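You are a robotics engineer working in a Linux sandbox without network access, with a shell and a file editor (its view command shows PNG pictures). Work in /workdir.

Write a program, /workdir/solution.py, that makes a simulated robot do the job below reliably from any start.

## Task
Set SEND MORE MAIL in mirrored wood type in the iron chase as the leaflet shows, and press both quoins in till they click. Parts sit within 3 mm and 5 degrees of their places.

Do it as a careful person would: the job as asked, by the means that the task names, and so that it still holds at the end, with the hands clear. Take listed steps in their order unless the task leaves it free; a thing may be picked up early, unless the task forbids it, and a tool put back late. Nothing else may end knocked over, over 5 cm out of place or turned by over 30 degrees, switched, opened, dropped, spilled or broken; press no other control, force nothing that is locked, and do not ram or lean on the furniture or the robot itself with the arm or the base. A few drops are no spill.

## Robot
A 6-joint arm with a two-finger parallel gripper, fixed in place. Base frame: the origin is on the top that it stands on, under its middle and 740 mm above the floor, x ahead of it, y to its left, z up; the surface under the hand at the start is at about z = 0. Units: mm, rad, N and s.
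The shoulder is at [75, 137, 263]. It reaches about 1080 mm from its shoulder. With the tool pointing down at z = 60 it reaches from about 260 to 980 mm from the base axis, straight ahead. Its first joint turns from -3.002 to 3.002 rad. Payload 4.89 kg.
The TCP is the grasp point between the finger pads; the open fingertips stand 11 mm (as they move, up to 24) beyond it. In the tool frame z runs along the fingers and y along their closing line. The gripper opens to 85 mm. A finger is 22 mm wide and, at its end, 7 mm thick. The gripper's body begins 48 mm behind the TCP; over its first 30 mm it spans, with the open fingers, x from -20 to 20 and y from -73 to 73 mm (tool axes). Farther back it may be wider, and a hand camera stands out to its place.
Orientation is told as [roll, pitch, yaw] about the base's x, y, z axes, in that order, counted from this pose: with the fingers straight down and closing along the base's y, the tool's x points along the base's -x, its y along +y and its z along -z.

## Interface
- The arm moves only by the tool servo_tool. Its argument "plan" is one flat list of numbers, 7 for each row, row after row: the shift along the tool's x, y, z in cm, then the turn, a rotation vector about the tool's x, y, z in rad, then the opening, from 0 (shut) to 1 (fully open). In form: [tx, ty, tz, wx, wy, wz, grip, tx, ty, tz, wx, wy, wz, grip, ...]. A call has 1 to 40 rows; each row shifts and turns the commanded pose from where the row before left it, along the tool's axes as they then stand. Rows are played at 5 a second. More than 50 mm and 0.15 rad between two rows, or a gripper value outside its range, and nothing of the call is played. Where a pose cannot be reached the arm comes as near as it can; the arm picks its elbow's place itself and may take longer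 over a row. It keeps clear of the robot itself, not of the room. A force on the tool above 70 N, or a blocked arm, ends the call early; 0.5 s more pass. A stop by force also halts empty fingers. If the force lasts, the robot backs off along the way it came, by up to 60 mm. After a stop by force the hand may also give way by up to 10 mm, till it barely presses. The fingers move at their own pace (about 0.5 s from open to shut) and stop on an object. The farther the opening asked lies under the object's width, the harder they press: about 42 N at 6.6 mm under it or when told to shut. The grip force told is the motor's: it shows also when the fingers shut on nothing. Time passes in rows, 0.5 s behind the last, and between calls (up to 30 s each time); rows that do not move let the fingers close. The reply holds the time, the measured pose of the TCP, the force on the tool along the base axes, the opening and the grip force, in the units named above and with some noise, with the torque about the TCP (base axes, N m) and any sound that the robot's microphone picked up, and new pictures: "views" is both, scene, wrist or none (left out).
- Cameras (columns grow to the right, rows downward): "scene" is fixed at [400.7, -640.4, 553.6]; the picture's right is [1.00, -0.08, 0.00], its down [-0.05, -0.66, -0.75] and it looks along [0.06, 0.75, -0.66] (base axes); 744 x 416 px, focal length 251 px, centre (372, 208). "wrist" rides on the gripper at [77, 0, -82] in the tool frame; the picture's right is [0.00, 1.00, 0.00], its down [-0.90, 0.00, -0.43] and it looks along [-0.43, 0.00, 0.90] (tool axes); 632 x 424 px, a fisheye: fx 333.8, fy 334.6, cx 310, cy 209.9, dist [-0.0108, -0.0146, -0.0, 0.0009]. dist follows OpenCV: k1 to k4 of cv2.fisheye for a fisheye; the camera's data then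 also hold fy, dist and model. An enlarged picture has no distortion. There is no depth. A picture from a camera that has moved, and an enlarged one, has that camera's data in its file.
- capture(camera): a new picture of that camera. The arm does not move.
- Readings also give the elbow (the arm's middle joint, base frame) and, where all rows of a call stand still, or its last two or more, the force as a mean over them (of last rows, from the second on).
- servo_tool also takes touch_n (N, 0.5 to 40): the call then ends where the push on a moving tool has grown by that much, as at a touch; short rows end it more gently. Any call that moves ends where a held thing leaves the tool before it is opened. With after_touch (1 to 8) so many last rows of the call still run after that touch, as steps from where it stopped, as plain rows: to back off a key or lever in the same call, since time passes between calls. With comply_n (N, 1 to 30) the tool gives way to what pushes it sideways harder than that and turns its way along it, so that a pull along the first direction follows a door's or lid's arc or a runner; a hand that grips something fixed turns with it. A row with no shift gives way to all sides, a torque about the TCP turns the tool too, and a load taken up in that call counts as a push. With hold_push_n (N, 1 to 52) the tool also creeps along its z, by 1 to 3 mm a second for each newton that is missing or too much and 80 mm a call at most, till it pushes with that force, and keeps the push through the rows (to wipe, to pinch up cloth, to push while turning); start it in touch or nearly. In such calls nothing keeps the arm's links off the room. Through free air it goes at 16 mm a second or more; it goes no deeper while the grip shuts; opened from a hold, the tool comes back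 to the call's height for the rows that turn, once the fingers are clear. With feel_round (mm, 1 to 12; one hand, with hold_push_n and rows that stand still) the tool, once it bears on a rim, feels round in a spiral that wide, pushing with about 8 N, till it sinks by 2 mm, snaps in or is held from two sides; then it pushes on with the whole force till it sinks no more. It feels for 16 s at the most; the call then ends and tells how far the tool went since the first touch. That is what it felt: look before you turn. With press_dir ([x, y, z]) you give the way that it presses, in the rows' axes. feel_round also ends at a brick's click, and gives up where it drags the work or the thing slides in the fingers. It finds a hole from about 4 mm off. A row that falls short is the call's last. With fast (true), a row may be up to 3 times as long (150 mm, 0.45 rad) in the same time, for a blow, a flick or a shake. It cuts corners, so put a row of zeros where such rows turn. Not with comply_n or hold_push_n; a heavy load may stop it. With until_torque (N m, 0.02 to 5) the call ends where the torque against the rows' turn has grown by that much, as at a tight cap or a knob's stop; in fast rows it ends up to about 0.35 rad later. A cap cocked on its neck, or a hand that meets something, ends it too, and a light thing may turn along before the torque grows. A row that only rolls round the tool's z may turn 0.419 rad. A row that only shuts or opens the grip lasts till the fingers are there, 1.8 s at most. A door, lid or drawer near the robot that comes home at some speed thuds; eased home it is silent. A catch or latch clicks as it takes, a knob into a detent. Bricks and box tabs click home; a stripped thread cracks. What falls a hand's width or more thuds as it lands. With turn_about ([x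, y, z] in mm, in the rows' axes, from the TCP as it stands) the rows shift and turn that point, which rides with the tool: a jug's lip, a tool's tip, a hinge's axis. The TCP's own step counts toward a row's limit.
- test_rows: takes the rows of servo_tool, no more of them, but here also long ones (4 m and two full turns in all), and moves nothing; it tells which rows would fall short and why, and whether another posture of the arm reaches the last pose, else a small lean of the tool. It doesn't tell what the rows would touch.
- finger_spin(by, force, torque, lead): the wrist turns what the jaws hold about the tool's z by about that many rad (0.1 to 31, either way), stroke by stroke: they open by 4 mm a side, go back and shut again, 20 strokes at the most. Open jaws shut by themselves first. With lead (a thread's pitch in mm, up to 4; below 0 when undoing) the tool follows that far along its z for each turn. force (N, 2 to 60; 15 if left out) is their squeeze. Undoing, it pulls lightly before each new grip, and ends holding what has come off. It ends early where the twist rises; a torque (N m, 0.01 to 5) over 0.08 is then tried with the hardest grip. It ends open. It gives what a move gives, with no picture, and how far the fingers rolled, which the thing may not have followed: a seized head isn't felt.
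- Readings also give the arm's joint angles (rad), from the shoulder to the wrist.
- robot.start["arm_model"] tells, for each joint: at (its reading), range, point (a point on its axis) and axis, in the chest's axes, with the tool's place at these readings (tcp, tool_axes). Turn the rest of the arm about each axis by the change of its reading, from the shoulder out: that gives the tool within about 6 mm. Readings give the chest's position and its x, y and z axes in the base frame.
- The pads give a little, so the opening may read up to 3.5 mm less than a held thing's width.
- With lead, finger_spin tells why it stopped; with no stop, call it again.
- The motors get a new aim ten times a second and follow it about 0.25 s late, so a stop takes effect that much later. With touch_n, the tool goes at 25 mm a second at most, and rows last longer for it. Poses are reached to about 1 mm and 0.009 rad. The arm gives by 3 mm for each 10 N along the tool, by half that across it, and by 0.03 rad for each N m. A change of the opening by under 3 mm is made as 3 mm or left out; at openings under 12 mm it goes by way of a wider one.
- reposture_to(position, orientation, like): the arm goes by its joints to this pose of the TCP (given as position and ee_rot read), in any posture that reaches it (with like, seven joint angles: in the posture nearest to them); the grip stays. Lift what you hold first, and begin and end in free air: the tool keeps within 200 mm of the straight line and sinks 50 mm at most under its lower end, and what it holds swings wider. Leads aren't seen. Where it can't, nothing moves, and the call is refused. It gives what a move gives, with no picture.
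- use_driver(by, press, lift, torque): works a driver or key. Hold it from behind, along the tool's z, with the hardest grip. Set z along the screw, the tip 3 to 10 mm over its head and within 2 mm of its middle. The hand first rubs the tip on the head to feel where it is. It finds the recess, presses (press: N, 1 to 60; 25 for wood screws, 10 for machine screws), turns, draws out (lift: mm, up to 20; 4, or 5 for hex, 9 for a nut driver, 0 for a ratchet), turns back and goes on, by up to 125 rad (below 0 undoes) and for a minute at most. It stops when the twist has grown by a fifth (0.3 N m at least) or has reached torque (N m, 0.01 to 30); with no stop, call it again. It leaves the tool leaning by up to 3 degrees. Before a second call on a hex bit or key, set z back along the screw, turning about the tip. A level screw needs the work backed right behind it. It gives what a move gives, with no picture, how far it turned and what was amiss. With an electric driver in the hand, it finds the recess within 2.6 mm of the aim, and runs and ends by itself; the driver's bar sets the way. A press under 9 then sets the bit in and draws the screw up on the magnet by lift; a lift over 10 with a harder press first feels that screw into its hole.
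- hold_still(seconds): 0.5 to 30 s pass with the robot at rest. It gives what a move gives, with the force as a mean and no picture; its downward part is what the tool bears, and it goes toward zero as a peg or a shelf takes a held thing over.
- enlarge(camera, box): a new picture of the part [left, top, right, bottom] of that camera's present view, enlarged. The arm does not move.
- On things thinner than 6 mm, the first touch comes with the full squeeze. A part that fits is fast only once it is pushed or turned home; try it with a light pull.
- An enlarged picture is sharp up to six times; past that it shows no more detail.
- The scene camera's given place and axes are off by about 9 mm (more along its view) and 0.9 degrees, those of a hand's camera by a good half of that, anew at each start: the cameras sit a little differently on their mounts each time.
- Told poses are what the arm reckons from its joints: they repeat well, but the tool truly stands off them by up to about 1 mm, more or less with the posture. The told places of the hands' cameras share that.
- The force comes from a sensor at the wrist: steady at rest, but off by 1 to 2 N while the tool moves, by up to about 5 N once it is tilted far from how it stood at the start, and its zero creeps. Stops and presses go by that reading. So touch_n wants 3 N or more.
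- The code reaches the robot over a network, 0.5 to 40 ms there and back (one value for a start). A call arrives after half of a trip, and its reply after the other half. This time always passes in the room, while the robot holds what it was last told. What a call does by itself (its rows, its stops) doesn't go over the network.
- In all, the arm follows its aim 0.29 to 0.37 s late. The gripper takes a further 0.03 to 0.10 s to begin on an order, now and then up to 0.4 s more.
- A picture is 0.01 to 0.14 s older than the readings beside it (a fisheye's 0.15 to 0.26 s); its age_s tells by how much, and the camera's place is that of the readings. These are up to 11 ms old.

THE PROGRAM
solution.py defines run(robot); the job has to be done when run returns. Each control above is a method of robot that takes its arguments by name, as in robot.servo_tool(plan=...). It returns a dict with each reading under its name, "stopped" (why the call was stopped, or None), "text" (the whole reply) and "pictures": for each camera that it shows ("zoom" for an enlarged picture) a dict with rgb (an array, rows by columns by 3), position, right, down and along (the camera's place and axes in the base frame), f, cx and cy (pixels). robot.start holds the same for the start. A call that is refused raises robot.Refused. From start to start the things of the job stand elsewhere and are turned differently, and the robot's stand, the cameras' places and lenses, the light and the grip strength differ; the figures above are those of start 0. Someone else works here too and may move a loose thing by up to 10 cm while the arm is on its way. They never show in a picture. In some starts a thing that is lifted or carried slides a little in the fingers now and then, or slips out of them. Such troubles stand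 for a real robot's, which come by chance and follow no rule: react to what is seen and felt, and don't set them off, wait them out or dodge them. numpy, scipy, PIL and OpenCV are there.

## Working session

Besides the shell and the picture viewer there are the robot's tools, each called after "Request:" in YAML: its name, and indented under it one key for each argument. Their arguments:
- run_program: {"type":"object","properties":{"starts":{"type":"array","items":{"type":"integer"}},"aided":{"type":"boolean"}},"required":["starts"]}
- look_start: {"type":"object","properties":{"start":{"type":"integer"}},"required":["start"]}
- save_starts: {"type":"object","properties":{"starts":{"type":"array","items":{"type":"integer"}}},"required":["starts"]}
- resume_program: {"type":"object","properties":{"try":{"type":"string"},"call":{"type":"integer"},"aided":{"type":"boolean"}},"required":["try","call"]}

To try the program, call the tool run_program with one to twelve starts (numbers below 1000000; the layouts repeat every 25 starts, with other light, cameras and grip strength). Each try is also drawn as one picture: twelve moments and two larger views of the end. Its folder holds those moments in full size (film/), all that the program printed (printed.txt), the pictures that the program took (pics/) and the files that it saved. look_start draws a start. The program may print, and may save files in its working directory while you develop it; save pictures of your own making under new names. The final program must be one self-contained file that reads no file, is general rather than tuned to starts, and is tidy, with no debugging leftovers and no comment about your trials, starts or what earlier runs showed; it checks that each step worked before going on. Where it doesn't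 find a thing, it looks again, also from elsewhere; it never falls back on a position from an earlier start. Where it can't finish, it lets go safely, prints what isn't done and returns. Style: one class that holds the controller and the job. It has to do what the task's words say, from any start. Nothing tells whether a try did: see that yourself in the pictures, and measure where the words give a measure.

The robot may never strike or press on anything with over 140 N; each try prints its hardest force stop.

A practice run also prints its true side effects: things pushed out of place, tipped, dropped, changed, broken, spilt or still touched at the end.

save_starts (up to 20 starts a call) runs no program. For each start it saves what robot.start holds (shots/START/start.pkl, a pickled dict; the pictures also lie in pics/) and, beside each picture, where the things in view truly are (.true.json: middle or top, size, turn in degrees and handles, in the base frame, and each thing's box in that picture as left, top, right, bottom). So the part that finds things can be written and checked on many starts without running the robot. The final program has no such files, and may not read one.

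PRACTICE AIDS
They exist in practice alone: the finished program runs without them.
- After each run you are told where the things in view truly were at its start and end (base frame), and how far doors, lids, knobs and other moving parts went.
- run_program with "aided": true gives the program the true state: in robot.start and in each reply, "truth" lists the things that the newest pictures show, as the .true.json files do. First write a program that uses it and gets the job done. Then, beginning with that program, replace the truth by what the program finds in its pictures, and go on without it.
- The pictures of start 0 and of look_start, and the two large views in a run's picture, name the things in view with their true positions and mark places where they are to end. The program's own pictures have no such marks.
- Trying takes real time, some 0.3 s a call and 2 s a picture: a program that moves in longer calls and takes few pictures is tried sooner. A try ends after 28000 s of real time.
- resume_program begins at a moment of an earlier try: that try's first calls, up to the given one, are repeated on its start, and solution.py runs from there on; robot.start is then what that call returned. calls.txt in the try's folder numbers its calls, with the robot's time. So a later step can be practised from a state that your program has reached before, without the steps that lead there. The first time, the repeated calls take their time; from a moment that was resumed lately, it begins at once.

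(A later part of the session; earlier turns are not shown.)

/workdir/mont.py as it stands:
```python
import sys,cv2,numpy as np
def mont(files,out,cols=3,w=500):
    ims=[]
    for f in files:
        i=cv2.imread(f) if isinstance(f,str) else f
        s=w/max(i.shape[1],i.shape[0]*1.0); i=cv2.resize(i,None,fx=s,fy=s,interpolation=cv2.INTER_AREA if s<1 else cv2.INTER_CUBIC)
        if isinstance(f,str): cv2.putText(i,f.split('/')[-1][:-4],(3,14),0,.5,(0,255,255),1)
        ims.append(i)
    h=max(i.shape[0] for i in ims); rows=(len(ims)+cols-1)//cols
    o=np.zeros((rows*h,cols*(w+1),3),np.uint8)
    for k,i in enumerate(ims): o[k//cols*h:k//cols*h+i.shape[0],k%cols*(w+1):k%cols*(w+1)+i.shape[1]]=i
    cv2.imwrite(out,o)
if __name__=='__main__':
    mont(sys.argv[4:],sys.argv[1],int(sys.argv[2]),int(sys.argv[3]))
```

View /workdir/v/a.png

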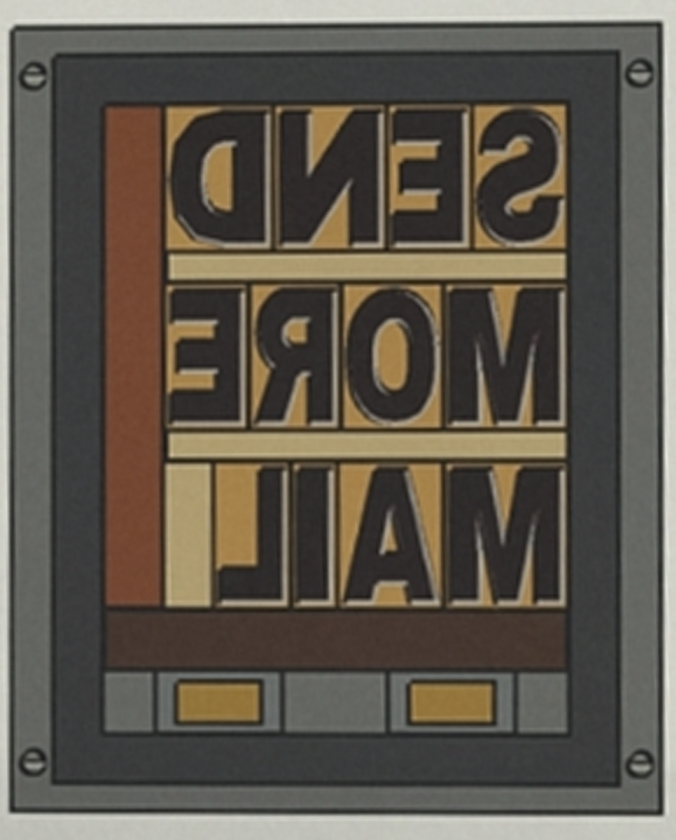

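View /workdir/v/b.png

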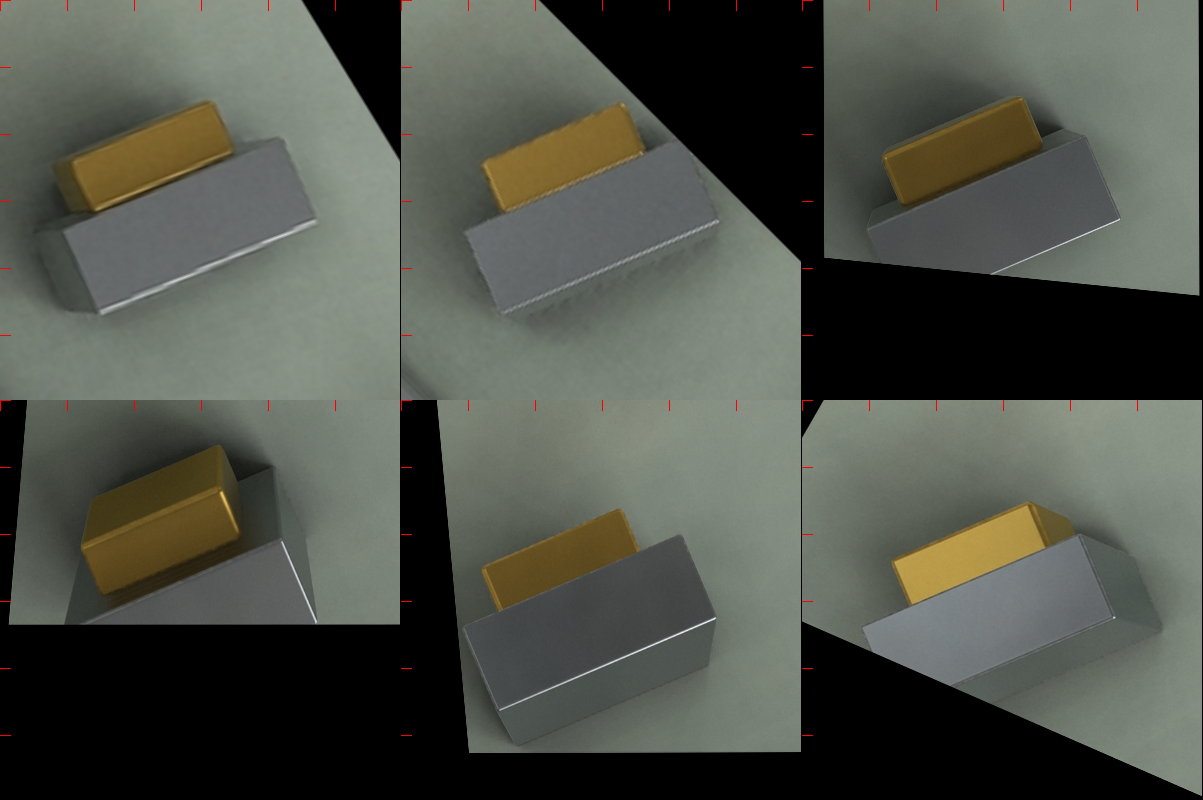

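```bash
cd /workdir
cat > lib1.py <<'E'
import numpy as np, cv2, pickle
from scipy.spatial.transform import Rotation as Rot
np.set_printoptions(suppress=True,linewidth=200,precision=2)
R0=np.diag([-1.,1.,-1.]); UP=np.array([0,0,1.])
def rmat(rpy): return Rot.from_euler('xyz',rpy).as_matrix()@R0
def rv(v): return Rot.from_rotvec(v).as_matrix()
def Rz(a): return rv([0,0,a])
def hd(a): return np.array([np.cos(a),np.sin(a),0])
def tip(o): return np.interp(o,[0,17,30,44,60,85],[24.1,24.2,23.6,22.1,19.2,10.8])
def ik(p,R):
    a=R[:,2]; W=p-242*a-[60,0,263]; rho=np.hypot(W[0],W[1])
    q1=np.arctan2(W[1],W[0])-np.arcsin(min(1,134/rho)); e=hd(q1); n=hd(q1+np.pi/2)
    u=np.cross(a,n);u/=np.linalg.norm(u); V=W-100*u; r,h=V@e,V[2]
    m=np.cross(u,a); y=R[:,1]
    return np.array([q1,np.hypot(r,h),np.arctan2(u[2],u@e),np.arcsin(a@n),np.arctan2(np.cross(m,y)@a,m@y)])
def wrist(q1,lean,side,q6):
    return Rz(q1)@rv([0,-lean,0])@rv([side,0,0])@R0@Rz(q6)
class Arm:
    def __init__(s,robot):
        s.r=robot; s.last=robot.start; s.g=85; s.sync()
    def sync(s):
        s.p=np.array(s.last['position'],float); s.R=rmat(s.last['ee_rot'])
    def play(s,poses,still=0,tag='',**kw):
        rows=[];p,R=s.p,s.R
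        for p1,R1 in poses:
            rows.append(list(R.T@(p1-p)/10)+list(Rot.from_matrix(R.T@R1).as_rotvec())+[s.g/85]); p,R=p1,R1
        rows+=[[0]*6+[s.g/85]]*still
        for i in range(0,len(rows),40):
            s.last=s.r.servo_tool(plan=[float(x) for r in rows[i:i+40] for x in r],**kw)
            if s.last['stopped']: break
        m=np.array(s.last['position'])
        extra=[l for l in s.last['text'].split('\n') if l.split(':')[0] not in ('time','position','ee_rot','ft_force','mean force','torque','opening','gripper_force','joint angles','elbow','chest position','chest axes',"joints allow a turn about the tool's z of")]
        print(tag,m,'err',m-p,np.round(Rot.from_matrix(rmat(s.last['ee_rot'])@R.T).as_rotvec()*1000),'F',s.last['ft_force'],'op',s.last['opening'],s.last['gripper_force'],'t',s.last['time'],[e[:70] for e in extra])
        if s.last['stopped']:
            d=p-s.p
            if np.allclose(R,s.R) and np.linalg.norm(d)>0: s.p=s.p+d*((m-s.p)@d)/(d@d)
            else: s.sync()
        else: s.p,s.R=p,R
        return s.last
    def go(s,p,R=None,step=40,**kw):
        R=s.R if R is None else R; p=np.array(p,float); w=Rot.from_matrix(R@s.R.T).as_rotvec()
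        n=int(max(1,np.ceil(np.linalg.norm(p-s.p)/step),np.ceil(np.linalg.norm(w)/.13)))
        return s.play([(s.p+(p-s.p)*t,rv(w*t)@s.R) for t in np.arange(1,n+1)/n],**kw)
    def swing(s,p,R,**kw):
        p=np.array(p,float); A,B=ik(s.p,s.R),ik(p,R); print('   ik',B)
        n=int(max(1,np.ceil(np.linalg.norm(p-s.p)/40),np.ceil(np.abs(A-B)[[0,2,3,4]].sum()/.13)))
        out=[]
        for t in np.arange(1,n+1)/n:
            q=A+(B-A)*t; out.append((s.p+(p-s.p)*t,wrist(q[0],q[2],q[3],q[4])))
        return s.play(out,**kw)
    def grip(s,mm,**kw):
        s.g=mm; return s.play([],still=1,tag='grip',**kw)
    def touch(s,d,n=3,**kw): return s.go(s.p+d,step=2,touch_n=n,tag='touch',**kw)
def down(xdir): return Rz(np.arctan2(-xdir[1],-xdir[0]))@R0
E
cat lib1.py > solution.py; cat >> solution.py <<'E'
def run(robot):
    a=Arm(robot)
    a.go([456,90,420])
    C=np.array([760.3,-81.6,0.]); Y=Rz(np.radians(45)); X_,Y_=Y[:,0],Y[:,1]
    def ch(x,y,z): return C+Y@[x,y,z]
    a.go([760,-200,400]); a.go([760,-200,80])
    L=[((747,-319),-57,27),((719,-251),-12,24),((663,-217),105,32),((506,-429),-88,31)]
    x=66.5
    for (px,py),yaw,w in L:
        ex=hd(np.radians(yaw))
        best=min((1,-1),key=lambda s:max(abs(ik(np.array([px,py,50.]),down(s*ex))[4]),abs(ik(ch(0,0,50),down(s*X_))[4])))
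        a.g=56; a.swing([px,py,70],down(best*ex),views='wrist')
        a.go([px,py,11+22.3]); a.grip(33); a.go([px,py,72],views='wrist')
        a.swing(ch(x-w/2-3,69-11,72),down(best*X_))
        a.go(ch(x-w/2-3,69-11,44)); a.touch([0,0,-10]); a.go(a.p+[0,0,.6])
        a.touch(X_*7); print('   X',Y.T@(a.last['position']-C),x-w/2)
        a.grip(47); a.go(a.p+[0,0,22]); a.g=0; a.go(ch(x-w/2,69-11-21-17,62),still=3); a.go(ch(x-w/2,69-11-21-17,41))
        a.touch(Y_*22); print('   Y',Y.T@(a.last['position']-C))
        a.go(a.p-Y_*3); a.go(a.p+[0,0,30],views='wrist')
        x-=w
    a.go(ch(0,0,100),down(-Y_),views='wrist'); 
    print(robot.test_rows(plan=[0,0,-5,0,0,0,0,-60,0,0,0,0,0,0]))
E
```

```text
(no output)
```

Request:
run_program:
  starts: [0]

```text
start 0: the program ran to its end; ended at 103 s after 69 calls; force stops 0; side effects: none; picture: runs/009_start0/film.png
truly, at the start (base frame, mm): side furniture strip middle [917.0, -63.0, 8.0], turned 36.0 degrees; letter s block middle [747.0, -319.0, 12.0], turned -57.0 degrees; letter e block middle [719.0, -251.0, 12.0], turned -12.0 degrees; letter n block middle [663.0, -217.0, 12.0], turned 105.0 degrees; letter d block middle [506.0, -429.0, 12.0], turned -88.0 degrees; thin reglet strip middle [961.0, 187.0, 4.0], turned -137.0 degrees; letter m block middle [616.0, -515.0, 12.0], turned 96.0 degrees; letter o block middle [903.0, -315.0, 12.0], turned 99.0 degrees; letter r block middle [533.0, -157.0, 12.0], turned -2.0 degrees; letter e block middle [896.0, -187.0, 12.0], turned -109.0 degrees; thin reglet strip middle [1081.0, -171.0, 4.0], turned 13.0 degrees; letter m block middle [583.0, -370.0, 12.0], turned 27.0 degrees; letter a block middle [381.0, -135.0, 12.0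], turned 86.0 degrees; letter i block middle [611.0, -259.0, 12.0], turned 25.0 degrees; letter l block middle [819.0, -283.0, 12.0], turned 33.0 degrees; blank spacer middle [826.0, 119.0, 8.0], turned 146.0 degrees
truly, at the end (base frame, mm): side furniture strip middle [917.0, -63.0, 8.0], turned 36.0 degrees; letter s block middle [749.0, 4.0, 18.0], turned 45.0 degrees; letter e block middle [731.0, -14.0, 18.0], turned 45.0 degrees; letter n block middle [711.0, -33.0, 18.0], turned 45.0 degrees; letter d block middle [688.0, -56.0, 18.0], turned 45.0 degrees; thin reglet strip middle [961.0, 187.0, 4.0], turned -137.0 degrees; letter m block middle [616.0, -515.0, 12.0], turned 96.0 degrees; letter o block middle [903.0, -315.0, 12.0], turned 99.0 degrees; letter r block middle [533.0, -157.0, 12.0], turned -2.0 degrees; letter e block middle [896.0, -187.0, 12.0], turned -109.0 degrees; thin reglet strip middle [1081.0, -171.0, 4.0], turned 13.0 degrees; letter m block middle [583.0, -370.0, 12.0], turned 27.0 degrees; letter a block middle [381.0, -135.0, 12.0], turned 86.0 degrees; letter i block middle [611.0, -259.0, 12.0], turned 25.0 degrees; letter l block middle [819.0, -283.0, 12.0], turned 33.0 degrees; blank spacer middle [826.0, 119.0, 8.0], turned 146.0 degrees
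3.6 t 73.2 ['stopped in row 11: the force on the tool changed by as much as was ask']
   Y [-0.92 36.27 41.6 ]
 [736.  -58.7  41.5] err [-0.42 -0.28  0.5 ] [1. 1. 3.] F [-0.3, 0.2, 0.3] op 0.0 33.7 t 74.1 []
 [736.4 -58.7  70.8] err [-0.02 -0.28 -0.2 ] [1. 1. 3.] F [0.0, 0.1, -0.5] op 0.0 34.2 t 75.0 []
   ik [ -0.98 506.53   0.     0.     0.55]
 [ 505.5 -428.7   69.7] err [-0.5  0.3 -0.3] [ 3. -5. -3.] F [0.4, -0.3, 0.4] op 56.0 0.0 t 79.3 []
 [ 505.8 -428.8   32.3] err [-0.2  0.2 -1. ] [ 2. -3. -3.] F [-0.2, 0.1, 0.6] op 56.0 0.0 t 80.2 []
grip [ 505.7 -428.8   32.3] err [-0.3  0.2 -1. ] [ 2. -3. -3.] F [0.1, 0.2, 1.0] op 42.0 33.7 t 81.2 []
 [ 505.6 -428.7   71.6] err [-0.4  0.3 -0.4] [ 2. -3. -3.] F [-0.1, -0.2, -0.4] op 42.0 33.7 t 82.1 []
   ik [ -0.31 526.14   0.     0.    -1.1 ]
 [694.4 -65.2  71.5] err [-0.14  0.14 -0.5 ] [-2.  2. -0.] F [-0.3, -0.9, 0.0] op 42.0 33.0 t 86.4 []
 [694.2 -65.4  43.3] err [-0.34 -0.06 -0.7 ] [-1.  1. -0.] F [-0.2, 0.1, 0.2] op 42.0 33.7 t 87.2 []
touch [694.3 -65.4  38.5] err [-0.24 -0.06  4.5 ] [-1.  1. -0.] F [0.3, -0.1, 1.2] op 42.0 33.2 t 88.8 ['stopped in row 5: the force on the tool changed by as much as was aske']
 [694.3 -65.2  39.2] err [-0.24  0.14  0.1 ] [-1.  1. -0.] F [-0.1, 0.0, 0.3] op 42.0 33.7 t 89.6 []
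touch [696.4 -63.4  38.6] err [-3.09 -3.01 -0.5 ] [-3.  3. -1.] F [-1.3, -1.5, 0.2] op 42.0 33.8 t 91.0 ['stopped in row 4: the force on the tool changed by as much as was aske']
   X [-32.31  58.05  38.6 ] -32.0
grip [696.4 -63.4  38.6] err [-0.04  0.04 -0.5 ] [-3.  3. -1.] F [-0.4, -0.3, 0.4] op 46.8 0.0 t 92.1 []
 [695.8 -63.6  60.5] err [-0.64 -0.16 -0.6 ] [-3.  0. -1.] F [-0.2, 0.1, -0.3] op 46.8 0.1 t 93.0 []
 [722.8 -89.9  62.2] err [-0.73  0.19  0.2 ] [-3.  0. -0.] F [-0.6, 0.4, 0.5] op 0.0 33.9 t 94.4 []
 [723.  -90.   40.9] err [-0.53  0.09 -0.1 ] [-3.  0. -0.] F [-0.2, -0.1, 0.6] op 0.0 33.2 t 95.3 []
touch [711.7 -78.8  41.2] err [ 3.73 -4.27  0.2 ] [-3.  0. -0.] F [0.8, -0.8, 0.1] op 0.0 33.5 t 98.2 ['stopped in row 12: the force on the tool changed by as much as was ask']
   Y [-32.39  36.35  41.2 ]
 [713.6 -80.9  41.3] err [-0.49 -0.25  0.3 ] [-3.  0. -0.] F [-0.2, 0.3, -0.3] op 0.0 34.5 t 99.0 []
 [714.3 -81.   70.7] err [ 0.21 -0.35 -0.3 ] [-3.  0. -0.] F [0.4, 0.1, 0.0] op 0.0 33.7 t 99.9 []
 [760.  -81.8  99. ] err [-0.3 -0.2 -1. ] [-3.  0. -0.] F [-0.8, -0.3, 0.4] op 0.0 33.1 t 103.2 []
{'stopped': None, 'text': 'every row is in reach', 'every row is in reach': '', 'pictures': {}}
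```

```bash
cd /workdir; head -22 runs/009_start0/printed.txt | cut -c1-190; grep -E "^   [XY]" runs/009_start0/printed.txt; python3 mont.py v/a.png 4 400 $(ls runs/009_start0/pics/*wrist.png | tail -n +2| head -12)
```

```text
 [455.1  90.1 420.1] err [-0.9  0.1  0.1] [ 0. -2.  0.] F [0.0, -0.3, 0.0] op 85.2 0.1 t 1.1 []
 [ 759.2 -200.3  399.6] err [-0.8 -0.3 -0.4] [ 2.  2. -0.] F [-0.2, -0.2, -0.1] op 85.2 0.0 t 4.0 []
 [ 759.4 -200.9   80.5] err [-0.6 -0.9  0.5] [0. 0. 0.] F [0.1, -0.2, 0.7] op 85.2 0.1 t 6.2 []
   ik [ -0.61 647.36   0.     0.     0.38]
 [ 746.4 -319.5   70.2] err [-0.6 -0.5  0.2] [-1.  2. -0.] F [0.4, 0.2, 0.0] op 56.0 0.0 t 8.5 []
 [ 746.3 -319.6   33.9] err [-0.7 -0.6  0.6] [ 0.  0. -0.] F [-0.3, 0.0, 0.8] op 56.0 0.1 t 9.4 []
grip [ 746.3 -319.6   34. ] err [-0.7 -0.6  0.7] [ 0.  0. -0.] F [-0.2, -0.2, 0.5] op 42.0 41.8 t 11.1 []
 [ 745.9 -319.3   72.6] err [-1.1 -0.3  0.6] [ 0.  0. -0.] F [-0.1, -0.1, 0.1] op 42.0 41.1 t 12.0 []
   ik [ -0.2  583.85   0.     0.    -0.99]
 [753.5  -5.4  71.9] err [-1.14 -0.17 -0.1 ] [ 2. -2. -0.] F [0.1, -0.5, 0.4] op 42.0 40.9 t 15.4 []
 [753.2  -5.1  44.6] err [-1.44  0.13  0.6 ] [ 4. -1. -1.] F [-0.2, 0.3, 0.3] op 42.0 41.5 t 16.3 []
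touch [753.5  -5.5  40. ] err [-1.14 -0.27  6.  ] [ 3. -3. -1.] F [0.2, -0.3, 0.8] op 42.0 41.9 t 17.9 ['stopped in row 5: the force on the tool changed by as much as was aske']
 [753.4  -5.4  40. ] err [-1.24 -0.17 -0.6 ] [ 3. -3. -1.] F [0.0, -0.3, 0.4] op 42.0 41.1 t 18.7 []
touch [756.8  -3.1  40.9] err [-2.79 -2.82  0.3 ] [ 3. -0. -1.] F [-0.9, -1.2, 0.0] op 42.0 40.9 t 20.2 ['stopped in row 4: the force on the tool changed by as much as was aske']
   X [53.03 57.98 40.9 ] 53.0
grip [756.8  -3.1  40.9] err [ 0.01 -0.01  0.3 ] [ 3. -0. -1.] F [0.0, -0.6, 0.3] op 46.8 0.1 t 21.5 []
 [756.8  -3.   63.1] err [0.01 0.09 0.5 ] [ 3. -3. -1.] F [-0.2, -0.2, -0.1] op 46.8 0.1 t 22.4 []
 [783.1 -29.6  61.5] err [-0.53  0.38 -0.5 ] [ 3. -3. -1.] F [-0.8, 0.0, 0.3] op 0.0 32.8 t 23.8 []
 [783.7 -29.8  41.3] err [0.07 0.18 0.3 ] [ 3. -3. -1.] F [-0.1, -0.3, 0.4] op 0.0 33.1 t 24.7 []
touch [772.1 -18.4  41.4] err [ 4.02 -3.98  0.4 ] [ 3. -3. -1.] F [0.9, -0.8, 0.4] op 0.0 32.8 t 27.4 ['stopped in row 11: the force on the tool changed by as much as was ask']
   Y [53.03 36.35 41.4 ]
 [773.9 -20.7  41.5] err [-0.3  -0.16  0.5 ] [ 3. -3. -1.] F [-0.1, 0.1, -0.4] op 0.0 32.7 t 28.3 []
   X [53.03 57.98 40.9 ] 53.0
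   Y [53.03 36.35 41.4 ]
   X [28.07 57.49 40.2 ] 27.5
   Y [26.94 35.99 41.6 ]
   X [-1.91 57.91 39.3 ] -0.5
   Y [-0.92 36.27 41.6 ]
   X [-32.31  58.05  38.6 ] -32.0
   Y [-32.39  36.35  41.2 ]
```

View /workdir/v/a.png

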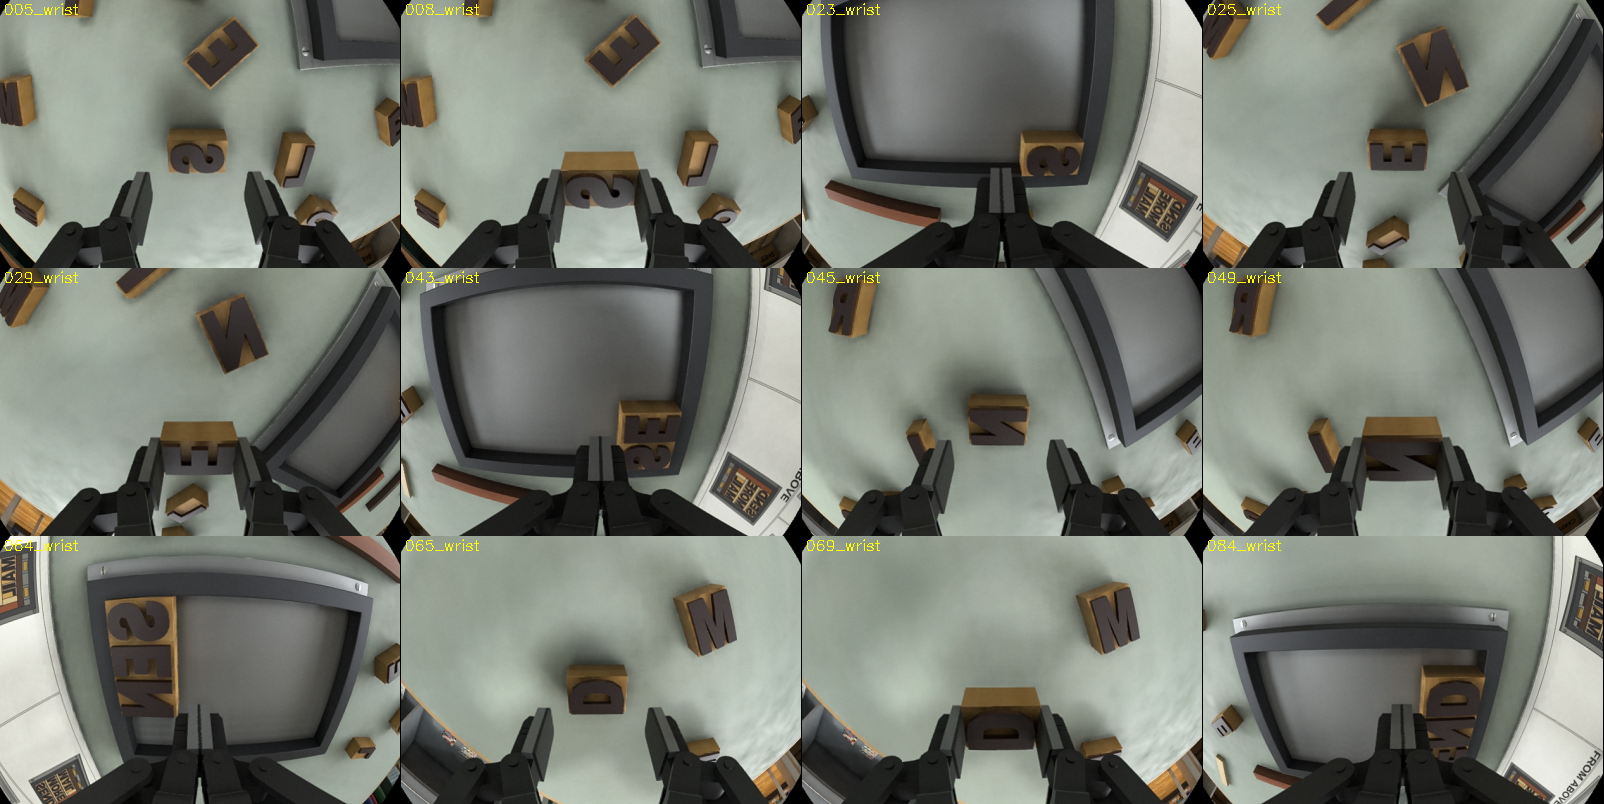

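```bash
cd /workdir; cat lib1.py > solution.py; cat >> solution.py <<'E'
def lean(xdir,ang):
    R=down(xdir); return R@rv([0,ang,0])   # tool z tips towards +x (camera on top) for ang>0
def run(robot):
    a=Arm(robot); a.g=30
    C=np.array([760.3,-81.6,0.]); Y=Rz(np.radians(45)); X_,Y_=Y[:,0],Y[:,1]
    def ch(x,y,z): return C+Y@[x,y,z]
    r45=np.radians(45)
    def tcp(pt,R,o,low):
        # pads' lowest corner at height low; pt on the pads' lower corner line
        sx=-np.sign(R[2,0]) if abs(R[2,0])>.05 else 0
        c=R@[sx*11,0,tip(o)]
        return np.array([pt[0]-c[0],pt[1]-c[1],low-c[2]])
    P=np.array([1081,-171,4.25]); ax=hd(np.radians(13))
    R=lean(ax,r45); p=tcp(P,R,16,1.0)
    a.swing([850,-170,120],down(hd(2)));a.swing(p+[0,0,50]-ax*30,R,views='both')
    a.go(p+[0,0,15]);a.go(p); a.grip(5); a.go(p+[0,0,40]-ax*20,views='both')
    Hp=R.T@(P-p); Ha=R.T@ax     # in hand
    S=np.array([720,-300,57.]); rad=np.radians(-24.5)
    R1=lean(hd(rad+r45+np.pi),-r45)
    print(R1@Ha)
    a.swing(S+[0,0,50]-R1@Hp,R1,views='both'); a.go(S+[0,0,5]-R1@Hp); a.touch([0,0,-10]); a.go(a.p+[0,0,0],still=2,views='both')
    a.grip(30); a.go(a.p-hd(rad+r45)*60,views='both')
    R2=lean(hd(rad-r45+np.pi),-r45)
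    p2=S-R2@Hp
    a.go(a.p+[0,0,0]); a.swing(S-hd(rad)*90+[0,0,20],lean(hd(rad+np.pi),-r45)); a.swing(p2-hd(rad-r45)*60,R2,views='both'); a.go(p2); a.grip(0,views='both'); a.go(a.p+[0,0,30])
    R3=lean(hd(rad-r45+np.pi),r45); T=np.array([720,-300,8.])
    a.swing(T+[0,0,80]-R3@Hp,R3); a.go(T+[0,0,8]-R3@Hp,views='both'); a.touch([0,0,-12]); a.grip(20); a.go(a.p+[0,0,40],views='both')
    R4=down(hd(rad-r45+np.pi)); a.swing(T+[0,0,60],R4,views='wrist'); a.go(T+[0,0,24]); a.grip(0); a.go(T+[0,0,70])
    a.swing(ch(66.5-57-2,48-4.25-16,75),down(-X_)); a.go(ch(66.5-57-2,48-4.25-16,43)); a.touch([0,0,-8]); a.go(a.p+[0,0,.6]); a.touch(X_*6); print('   X',Y.T@(a.last['position']-C))
    a.grip(15); a.go(a.p+[0,0,30],views='wrist'); a.swing(ch(9.5,0,65),down(-Y_)); a.go(ch(9.5,0,32)); a.touch(Y_*35); print('   Y',Y.T@(a.last['position']-C)); a.go(a.p-Y_*3); a.go(a.p+[0,0,60],views='wrist')
    # quoin
    b=hd(np.radians(113)); Q=np.array([820.65,41.25,9.])
    print(ik(Q+[0,0,20],lean(-b,np.radians(55))),ik(Q+[0,0,20],lean(b,np.radians(-35))))
E
python3 - <<'E'
import re
s=open('/workdir/runs/009_start0/calls.txt').read().split('\n'); print(s[-4:])
E
```

```text
['67 99.9 s servo_tool', '68 103.2 s servo_tool', '69 103.2 s test_rows', '']
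```

Request:
resume_program:
  try: "009_start0"
  call: 68

```text
start 0: the program ran to its end; ended at 184 s after 39 calls; force stops 0; side effects: none; picture: runs/010_start0/film.png
truly, at the start (base frame, mm): side furniture strip middle [917.0, -63.0, 8.0], turned 36.0 degrees; letter s block middle [747.0, -319.0, 12.0], turned -57.0 degrees; letter e block middle [719.0, -251.0, 12.0], turned -12.0 degrees; letter n block middle [663.0, -217.0, 12.0], turned 105.0 degrees; letter d block middle [506.0, -429.0, 12.0], turned -88.0 degrees; thin reglet strip middle [961.0, 187.0, 4.0], turned -137.0 degrees; letter m block middle [616.0, -515.0, 12.0], turned 96.0 degrees; letter o block middle [903.0, -315.0, 12.0], turned 99.0 degrees; letter r block middle [533.0, -157.0, 12.0], turned -2.0 degrees; letter e block middle [896.0, -187.0, 12.0], turned -109.0 degrees; thin reglet strip middle [1081.0, -171.0, 4.0], turned 13.0 degrees; letter m block middle [583.0, -370.0, 12.0], turned 27.0 degrees; letter a block middle [381.0, -135.0, 12.0], turned 86.0 degrees; letter i block middle [611.0, -259.0, 12.0], turned 25.0 degrees; letter l block middle [819.0, -283.0, 12.0], turned 33.0 degrees; blank spacer middle [826.0, 119.0, 8.0], turned 146.0 degrees
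truly, at the end (base frame, mm): side furniture strip middle [917.0, -63.0, 8.0], turned 36.0 degrees; letter s block middle [749.0, 4.0, 18.0], turned 45.0 degrees; letter e block middle [731.0, -14.0, 18.0], turned 45.0 degrees; letter n block middle [711.0, -33.0, 18.0], turned 45.0 degrees; letter d block middle [688.0, -56.0, 18.0], turned 45.0 degrees; thin reglet strip middle [961.0, 187.0, 4.0], turned -137.0 degrees; letter m block middle [616.0, -515.0, 12.0], turned 96.0 degrees; letter o block middle [903.0, -315.0, 12.0], turned 99.0 degrees; letter r block middle [533.0, -157.0, 12.0], turned -2.0 degrees; letter e block middle [896.0, -187.0, 12.0], turned -109.0 degrees; thin reglet strip middle [1081.0, -171.0, 4.0], turned 13.0 degrees; letter m block middle [583.0, -370.0, 12.0], turned 27.0 degrees; letter a block middle [381.0, -135.0, 12.0], turned 86.0 degrees; letter i block middle [611.0, -259.0, 12.0], turned 25.0 degrees; letter l block middle [819.0, -283.0, 12.0], turned 33.0 degrees; blank spacer middle [826.0, 119.0, 8.0], turned 146.0 degrees
 base, trunk or arm so far: 42 N', 'stops so far: 2']
 [ 733.4 -310.6   83.5] err [ 13.4 -10.6   5.5] [1. 4. 4.] F [-0.1, -0.3, 0.2] op 0.0 34.1 t 163.6 ['hardest press of base, trunk or arm so far: 42 N', 'stops so far: 2']
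   ik [ -0.28 577.68   0.     0.    -1.06]
 [758.1 -67.4  81.8] err [ 12.12 -10.73   6.8 ] [-0.  3.  6.] F [0.4, -0.5, 0.5] op 0.0 34.0 t 167.5 ['hardest press of base, trunk or arm so far: 42 N', 'stops so far: 2']
 [758.3 -67.4  50.1] err [ 12.32 -10.73   7.1 ] [1. 4. 4.] F [-0.2, -0.2, 0.4] op 0.0 33.7 t 168.4 ['hardest press of base, trunk or arm so far: 42 N', 'stops so far: 2']
touch [758.1 -67.4  41.8] err [ 12.12 -10.73   6.8 ] [3. 3. 4.] F [0.1, -0.2, 0.7] op 0.0 33.3 t 169.8 ['hardest press of base, trunk or arm so far: 42 N', 'stops so far: 2']
 [758.1 -67.4  42. ] err [ 12.12 -10.73   6.4 ] [3. 3. 4.] F [-0.4, -0.6, 0.7] op 0.0 33.4 t 170.7 ['hardest press of base, trunk or arm so far: 42 N', 'stops so far: 2']
touch [762.4 -62.3  42. ] err [12.18 -9.87  6.4 ] [1. 4. 4.] F [-0.3, -0.4, 0.1] op 0.0 33.9 t 172.2 ['hardest press of base, trunk or arm so far: 42 N', 'stops so far: 2']
   X [15.13 12.16 42.  ]
grip [762.7 -62.4  42.9] err [12.48 -9.97  7.3 ] [1. 4. 4.] F [-0.2, -0.2, 0.5] op 14.8 0.1 t 173.2 ['hardest press of base, trunk or arm so far: 42 N', 'stops so far: 2']
 [762.7 -63.1  72.4] err [ 12.48 -10.67   6.8 ] [1. 1. 2.] F [-0.1, -0.2, -0.1] op 14.8 0.2 t 174.1 ['hardest press of base, trunk or arm so far: 42 N', 'stops so far: 2']
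   ik [ -0.3  599.85   0.     0.    -2.65]
 [779.6 -85.1  72.2] err [ 12.58 -10.22   7.2 ] [2. 5. 4.] F [-0.4, 0.1, 0.7] op 14.8 0.1 t 177.4 ['hardest press of base, trunk or arm so far: 42 N', 'stops so far: 2']
 [779.5 -85.2  39.5] err [ 12.48 -10.32   7.5 ] [2. 5. 4.] F [0.2, -0.1, 1.0] op 14.8 0.0 t 178.3 ['hardest press of base, trunk or arm so far: 42 N', 'stops so far: 2']
touch [755.5 -61.   39.1] err [ 13.23 -10.87   7.1 ] [2. 5. 4.] F [-0.2, -1.0, 0.0] op 14.8 0.1 t 182.5 ['hardest press of base, trunk or arm so far: 42 N', 'stops so far: 2']
   Y [11.17 17.96 39.1 ]
 [757.2 -63.1  38.9] err [ 12.81 -10.84   6.9 ] [2. 5. 4.] F [-0.4, -0.4, 0.1] op 14.8 0.0 t 183.4 ['hardest press of base, trunk or arm so far: 42 N', 'stops so far: 2']
 [757.8 -63.2  99.6] err [ 13.41 -10.94   7.6 ] [2. 5. 4.] F [-0.1, -0.2, 0.1] op 14.8 0.0 t 184.5 ['hardest press of base, trunk or arm so far: 42 N', 'stops so far: 2']
[  0.13 626.81   0.37  -0.91  -2.02] [  0.05 619.52   0.24  -0.57   1.15]
```

```bash
cd /workdir; head -14 runs/010_start0/printed.txt | cut -c1-330; python3 mont.py v/a.png 3 520 $(ls runs/010_start0/pics/*scene.png | head -7| tail -n +2)
```

```text
   ik [ -0.38 703.89   0.     0.     0.76]
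 [ 849.6 -169.8  120.3] err [-0.4  0.2  0.3] [ 5.  2. -1.] F [-0.6, 0.4, 0.7] op 30.0 0.2 t 109.3 []
   ik [ -0.42 759.82   0.67   0.44   2.65]
 [1042.3 -179.4   76.6] err [-0.38  0.45  0.71] [6. 3. 3.] F [0.3, 0.0, 1.0] op 30.0 0.1 t 114.7 []
 [1060.1 -181.9   69.4] err [-11.81  -8.8   28.51] [5. 1. 4.] F [1.0, 0.3, 0.1] op 30.0 0.1 t 116.7 ['the upper arm leant on something, up to 59 N', 'hardest press of base, trunk or arm so far: 42 N', 'stops so far: 1', 'stopped in row 2: the arm was blocked (upper arm on something outside)']
 [1062.2 -187.8   75.9] err [ -9.71 -14.7   50.01] [5. 1. 4.] F [1.0, 0.0, 0.3] op 30.0 0.0 t 118.5 ['the upper arm leant on something, up to 53 N', 'hardest press of base, trunk or arm so far: 42 N', 'stops so far: 2', 'stopped in row 2: the arm was blocked (upper arm on something outside)']
grip [1062.2 -187.9   75.9] err [12.88 -9.59  5.41] [5. 1. 4.] F [0.6, 0.1, 0.2] op 6.0 0.1 t 119.5 ['hardest press of base, trunk or arm so far: 42 N', 'stops so far: 2']
 [1065.7 -187.2   72.7] err [13.28 -9.6   6.81] [5. 1. 4.] F [0.1, 0.1, 1.3] op 6.0 0.0 t 120.4 ['the upper arm leant on something, up to 11 N', 'hardest press of base, trunk or arm so far: 42 N', 'stops so far: 2']
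[ 0.  0. -1.]
   ik [ -0.88 494.11   0.32   0.73  -1.11]
 [ 713.3 -318.4  121.4] err [ 13.57 -10.82   5.07] [6. 5. 2.] F [1.1, 0.7, 0.6] op 6.0 0.0 t 128.7 ['the upper arm leant on something, up to 10 N', 'hardest press of base, trunk or arm so far: 42 N', 'stops so far: 2']
 [ 713.3 -318.5   77.2] err [ 13.57 -10.92   5.87] [6. 5. 0.] F [0.9, 0.3, 1.1] op 6.0 0.0 t 129.8 ['hardest press of base, trunk or arm so far: 42 N', 'stops so far: 2']
touch [ 713.2 -318.7   67.2] err [ 13.47 -11.12   5.87] [6. 6. 1.] F [0.6, 0.4, 0.7] op 6.0 0.0 t 131.4 ['hardest press of base, trunk or arm so far: 42 N', 'stops so far: 2']
 [ 713.2 -318.6   67.3] err [ 13.47 -11.02   5.97] [6. 6. 1.] F [0.7, 0.3, 0.8] op 6.0 0.1 t 132.7 ['hardest press of base, trunk or arm so far: 42 N', 'stops so far: 2']
```

View /workdir/v/a.png

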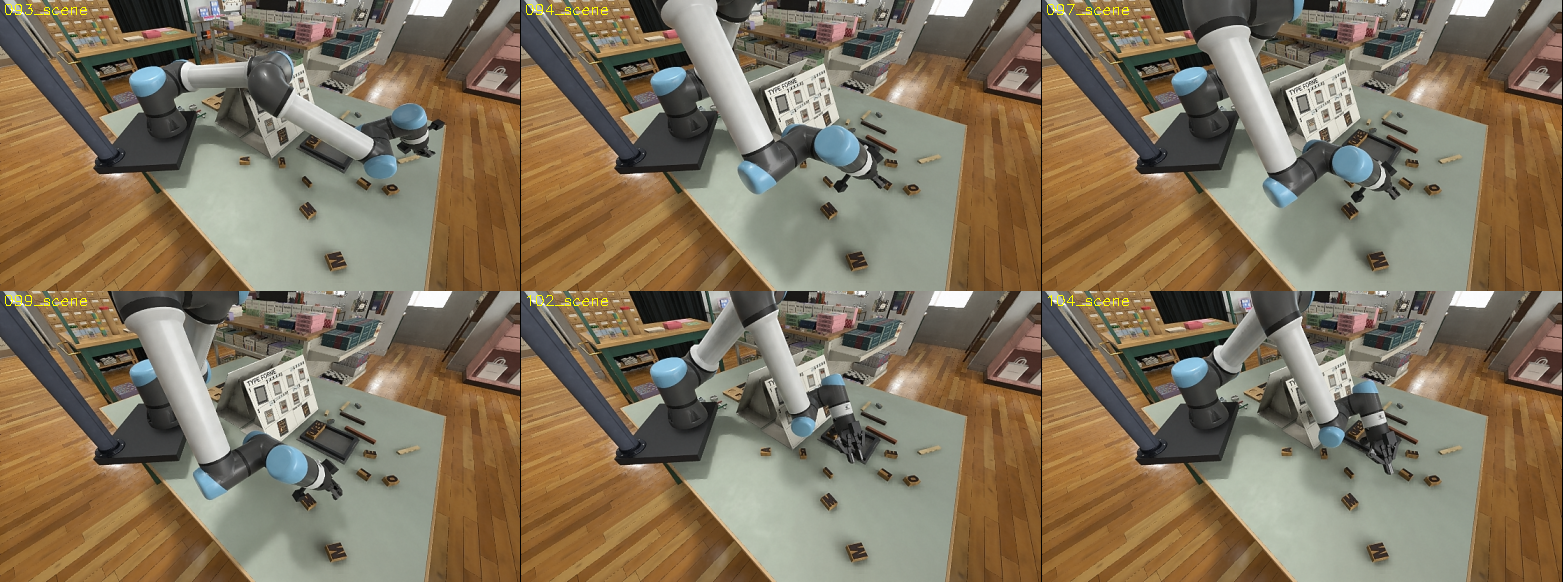

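```bash
cd /workdir
cat lib1.py > solution.py; cat >> solution.py <<'E'
def run(robot):
    a=Arm(robot); a.g=85
    a.go([456,90,450],views='wrist',still=2); 
    for p,yaw in (([560,-260,420],1.9),([720,0,450],2.2),([560,200,470],-2.6),([300,0,480],0.7),([300,400,470],-0.8)):
        a.swing(p,Rz(yaw)@R0,views='wrist',still=2)
    a.swing([560,-260,420],R0)
    a.swing([560,-300,120],Rz(1.5)@R0@rv([0,.6,0]),views='both',still=2)
    robot.enlarge(camera='scene',box=[400,150,560,330])
    a.swing([560,-300,120],Rz(0)@R0,views='both',still=2)
    robot.enlarge(camera='scene',box=[380,130,560,310])
    a.g=15;a.swing([560,-300,120],Rz(-1.57)@R0,views='both',still=2)
    robot.enlarge(camera='scene',box=[380,130,560,310])
E
```

```text
(no output)
```

Request:
run_program:
  starts: [0]

```text
start 0: the program ran to its end; ended at 57 s after 14 calls; force stops 0; side effects: none; picture: runs/011_start0/film.png
truly, at the start (base frame, mm): side furniture strip middle [917.0, -63.0, 8.0], turned 36.0 degrees; letter s block middle [747.0, -319.0, 12.0], turned -57.0 degrees; letter e block middle [719.0, -251.0, 12.0], turned -12.0 degrees; letter n block middle [663.0, -217.0, 12.0], turned 105.0 degrees; letter d block middle [506.0, -429.0, 12.0], turned -88.0 degrees; thin reglet strip middle [961.0, 187.0, 4.0], turned -137.0 degrees; letter m block middle [616.0, -515.0, 12.0], turned 96.0 degrees; letter o block middle [903.0, -315.0, 12.0], turned 99.0 degrees; letter r block middle [533.0, -157.0, 12.0], turned -2.0 degrees; letter e block middle [896.0, -187.0, 12.0], turned -109.0 degrees; thin reglet strip middle [1081.0, -171.0, 4.0], turned 13.0 degrees; letter m block middle [583.0, -370.0, 12.0], turned 27.0 degrees; letter a block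 middle [381.0, -135.0, 12.0], turned 86.0 degrees; letter i block middle [611.0, -259.0, 12.0], turned 25.0 degrees; letter l block middle [819.0, -283.0, 12.0], turned 33.0 degrees; blank spacer middle [826.0, 119.0, 8.0], turned 146.0 degrees
truly, at the end (base frame, mm): side furniture strip middle [917.0, -63.0, 8.0], turned 36.0 degrees; letter s block middle [747.0, -319.0, 12.0], turned -57.0 degrees; letter e block middle [719.0, -251.0, 12.0], turned -12.0 degrees; letter n block middle [663.0, -217.0, 12.0], turned 105.0 degrees; letter d block middle [506.0, -429.0, 12.0], turned -88.0 degrees; thin reglet strip middle [961.0, 187.0, 4.0], turned -137.0 degrees; letter m block middle [616.0, -515.0, 12.0], turned 96.0 degrees; letter o block middle [903.0, -315.0, 12.0], turned 99.0 degrees; letter r block middle [533.0, -157.0, 12.0], turned -2.0 degrees; letter e block middle [896.0, -187.0, 12.0], turned -109.0 degrees; thin reglet strip middle [1081.0, -171.0, 4.0], turned 13.0 degrees; letter m block middle [583.0, -370.0, 12.0], turned 27.0 degrees; letter a block middle [381.0, -135.0, 12.0], turned 86.0 degrees; letter i block middle [611.0, -259.0, 12.0], turned 25.0 degrees; letter l block middle [819.0, -283.0, 12.0], turned 33.0 degrees; foot furniture strip middle [943.0, 65.0, 8.0], turned -51.0 degrees
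 [456.1  90.1 450. ] err [0.1 0.1 0. ] [0. 0. 0.] F [-0.2, -0.4, -0.2] op 85.2 0.0 t 1.7 []
   ik [ -0.72 599.47   0.     0.    -2.62]
 [ 559.9 -260.   420.6] err [-0.1  0.   0.6] [ 1. -2.  2.] F [0.0, 0.4, 0.3] op 85.2 0.1 t 7.6 []
   ik [ -0.2  694.57   0.     0.    -2.4 ]
 [720.1   0.7 450.8] err [0.1 0.7 0.8] [-3.  4.  3.] F [-0.7, -0.4, 0.3] op 85.2 0.0 t 10.2 []
   ik [  0.13 615.9    0.     0.     2.73]
 [560.1 200.2 472.9] err [0.1 0.2 2.9] [-4. -0. -2.] F [0.3, -0.4, 0.3] op 85.2 0.0 t 20.6 []
   ik [ -0.59 469.58   0.     0.    -1.29]
 [299.6   1.3 483.8] err [-0.4  1.3  3.8] [-0.  4. -5.] F [0.3, 0.0, 0.4] op 85.2 0.1 t 29.1 []
   ik [  0.74 567.35   0.     0.     1.54]
 [299.8 401.  473.4] err [-0.2  1.   3.4] [-1. -1.  3.] F [0.5, -0.4, 0.6] op 85.2 0.1 t 36.8 []
   ik [ -0.72 599.47   0.     0.    -0.72]
 [ 560.2 -259.   424.5] err [0.2 1.  4.5] [ 3. -0. -4.] F [-0.3, 0.2, -0.1] op 85.2 0.1 t 43.2 []
   ik [ -0.56 423.92   0.31  -0.52  -2.15]
 [ 560.6 -298.4  124.5] err [0.6 1.6 4.5] [ 3. -0. -1.] F [-1.2, -0.5, 0.4] op 85.2 0.0 t 48.1 []
   ik [ -0.77 477.86   0.     0.    -0.77]
 [ 560.3 -298.7  124.7] err [0.3 1.3 4.7] [2. 0. 2.] F [0.1, 0.3, 0.2] op 85.2 0.1 t 53.0 []
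   ik [ -0.77 477.86   0.     0.     0.8 ]
 [ 560.7 -298.8  124.5] err [0.7 1.2 4.5] [0. 0. 3.] F [-0.4, 0.2, 0.1] op 14.5 0.0 t 56.8 []
```

```bash
cd /workdir; python3 -c "
import cv2,glob,numpy as np
f=sorted(glob.glob('runs/011_start0/pics/*wrist.png'))[1:7];print(f)
i=[cv2.imread(x) for x in f]
cv2.imwrite('v/a.png',np.vstack([np.hstack(i[k:k+2]) for k in (0,2,4)]))"; python3 mont.py v/b.png 3 500 runs/011_start0/pics/*zoom.png
```

```text
['runs/011_start0/pics/001_wrist.png', 'runs/011_start0/pics/002_wrist.png', 'runs/011_start0/pics/004_wrist.png', 'runs/011_start0/pics/005_wrist.png', 'runs/011_start0/pics/007_wrist.png', 'runs/011_start0/pics/008_wrist.png']
```

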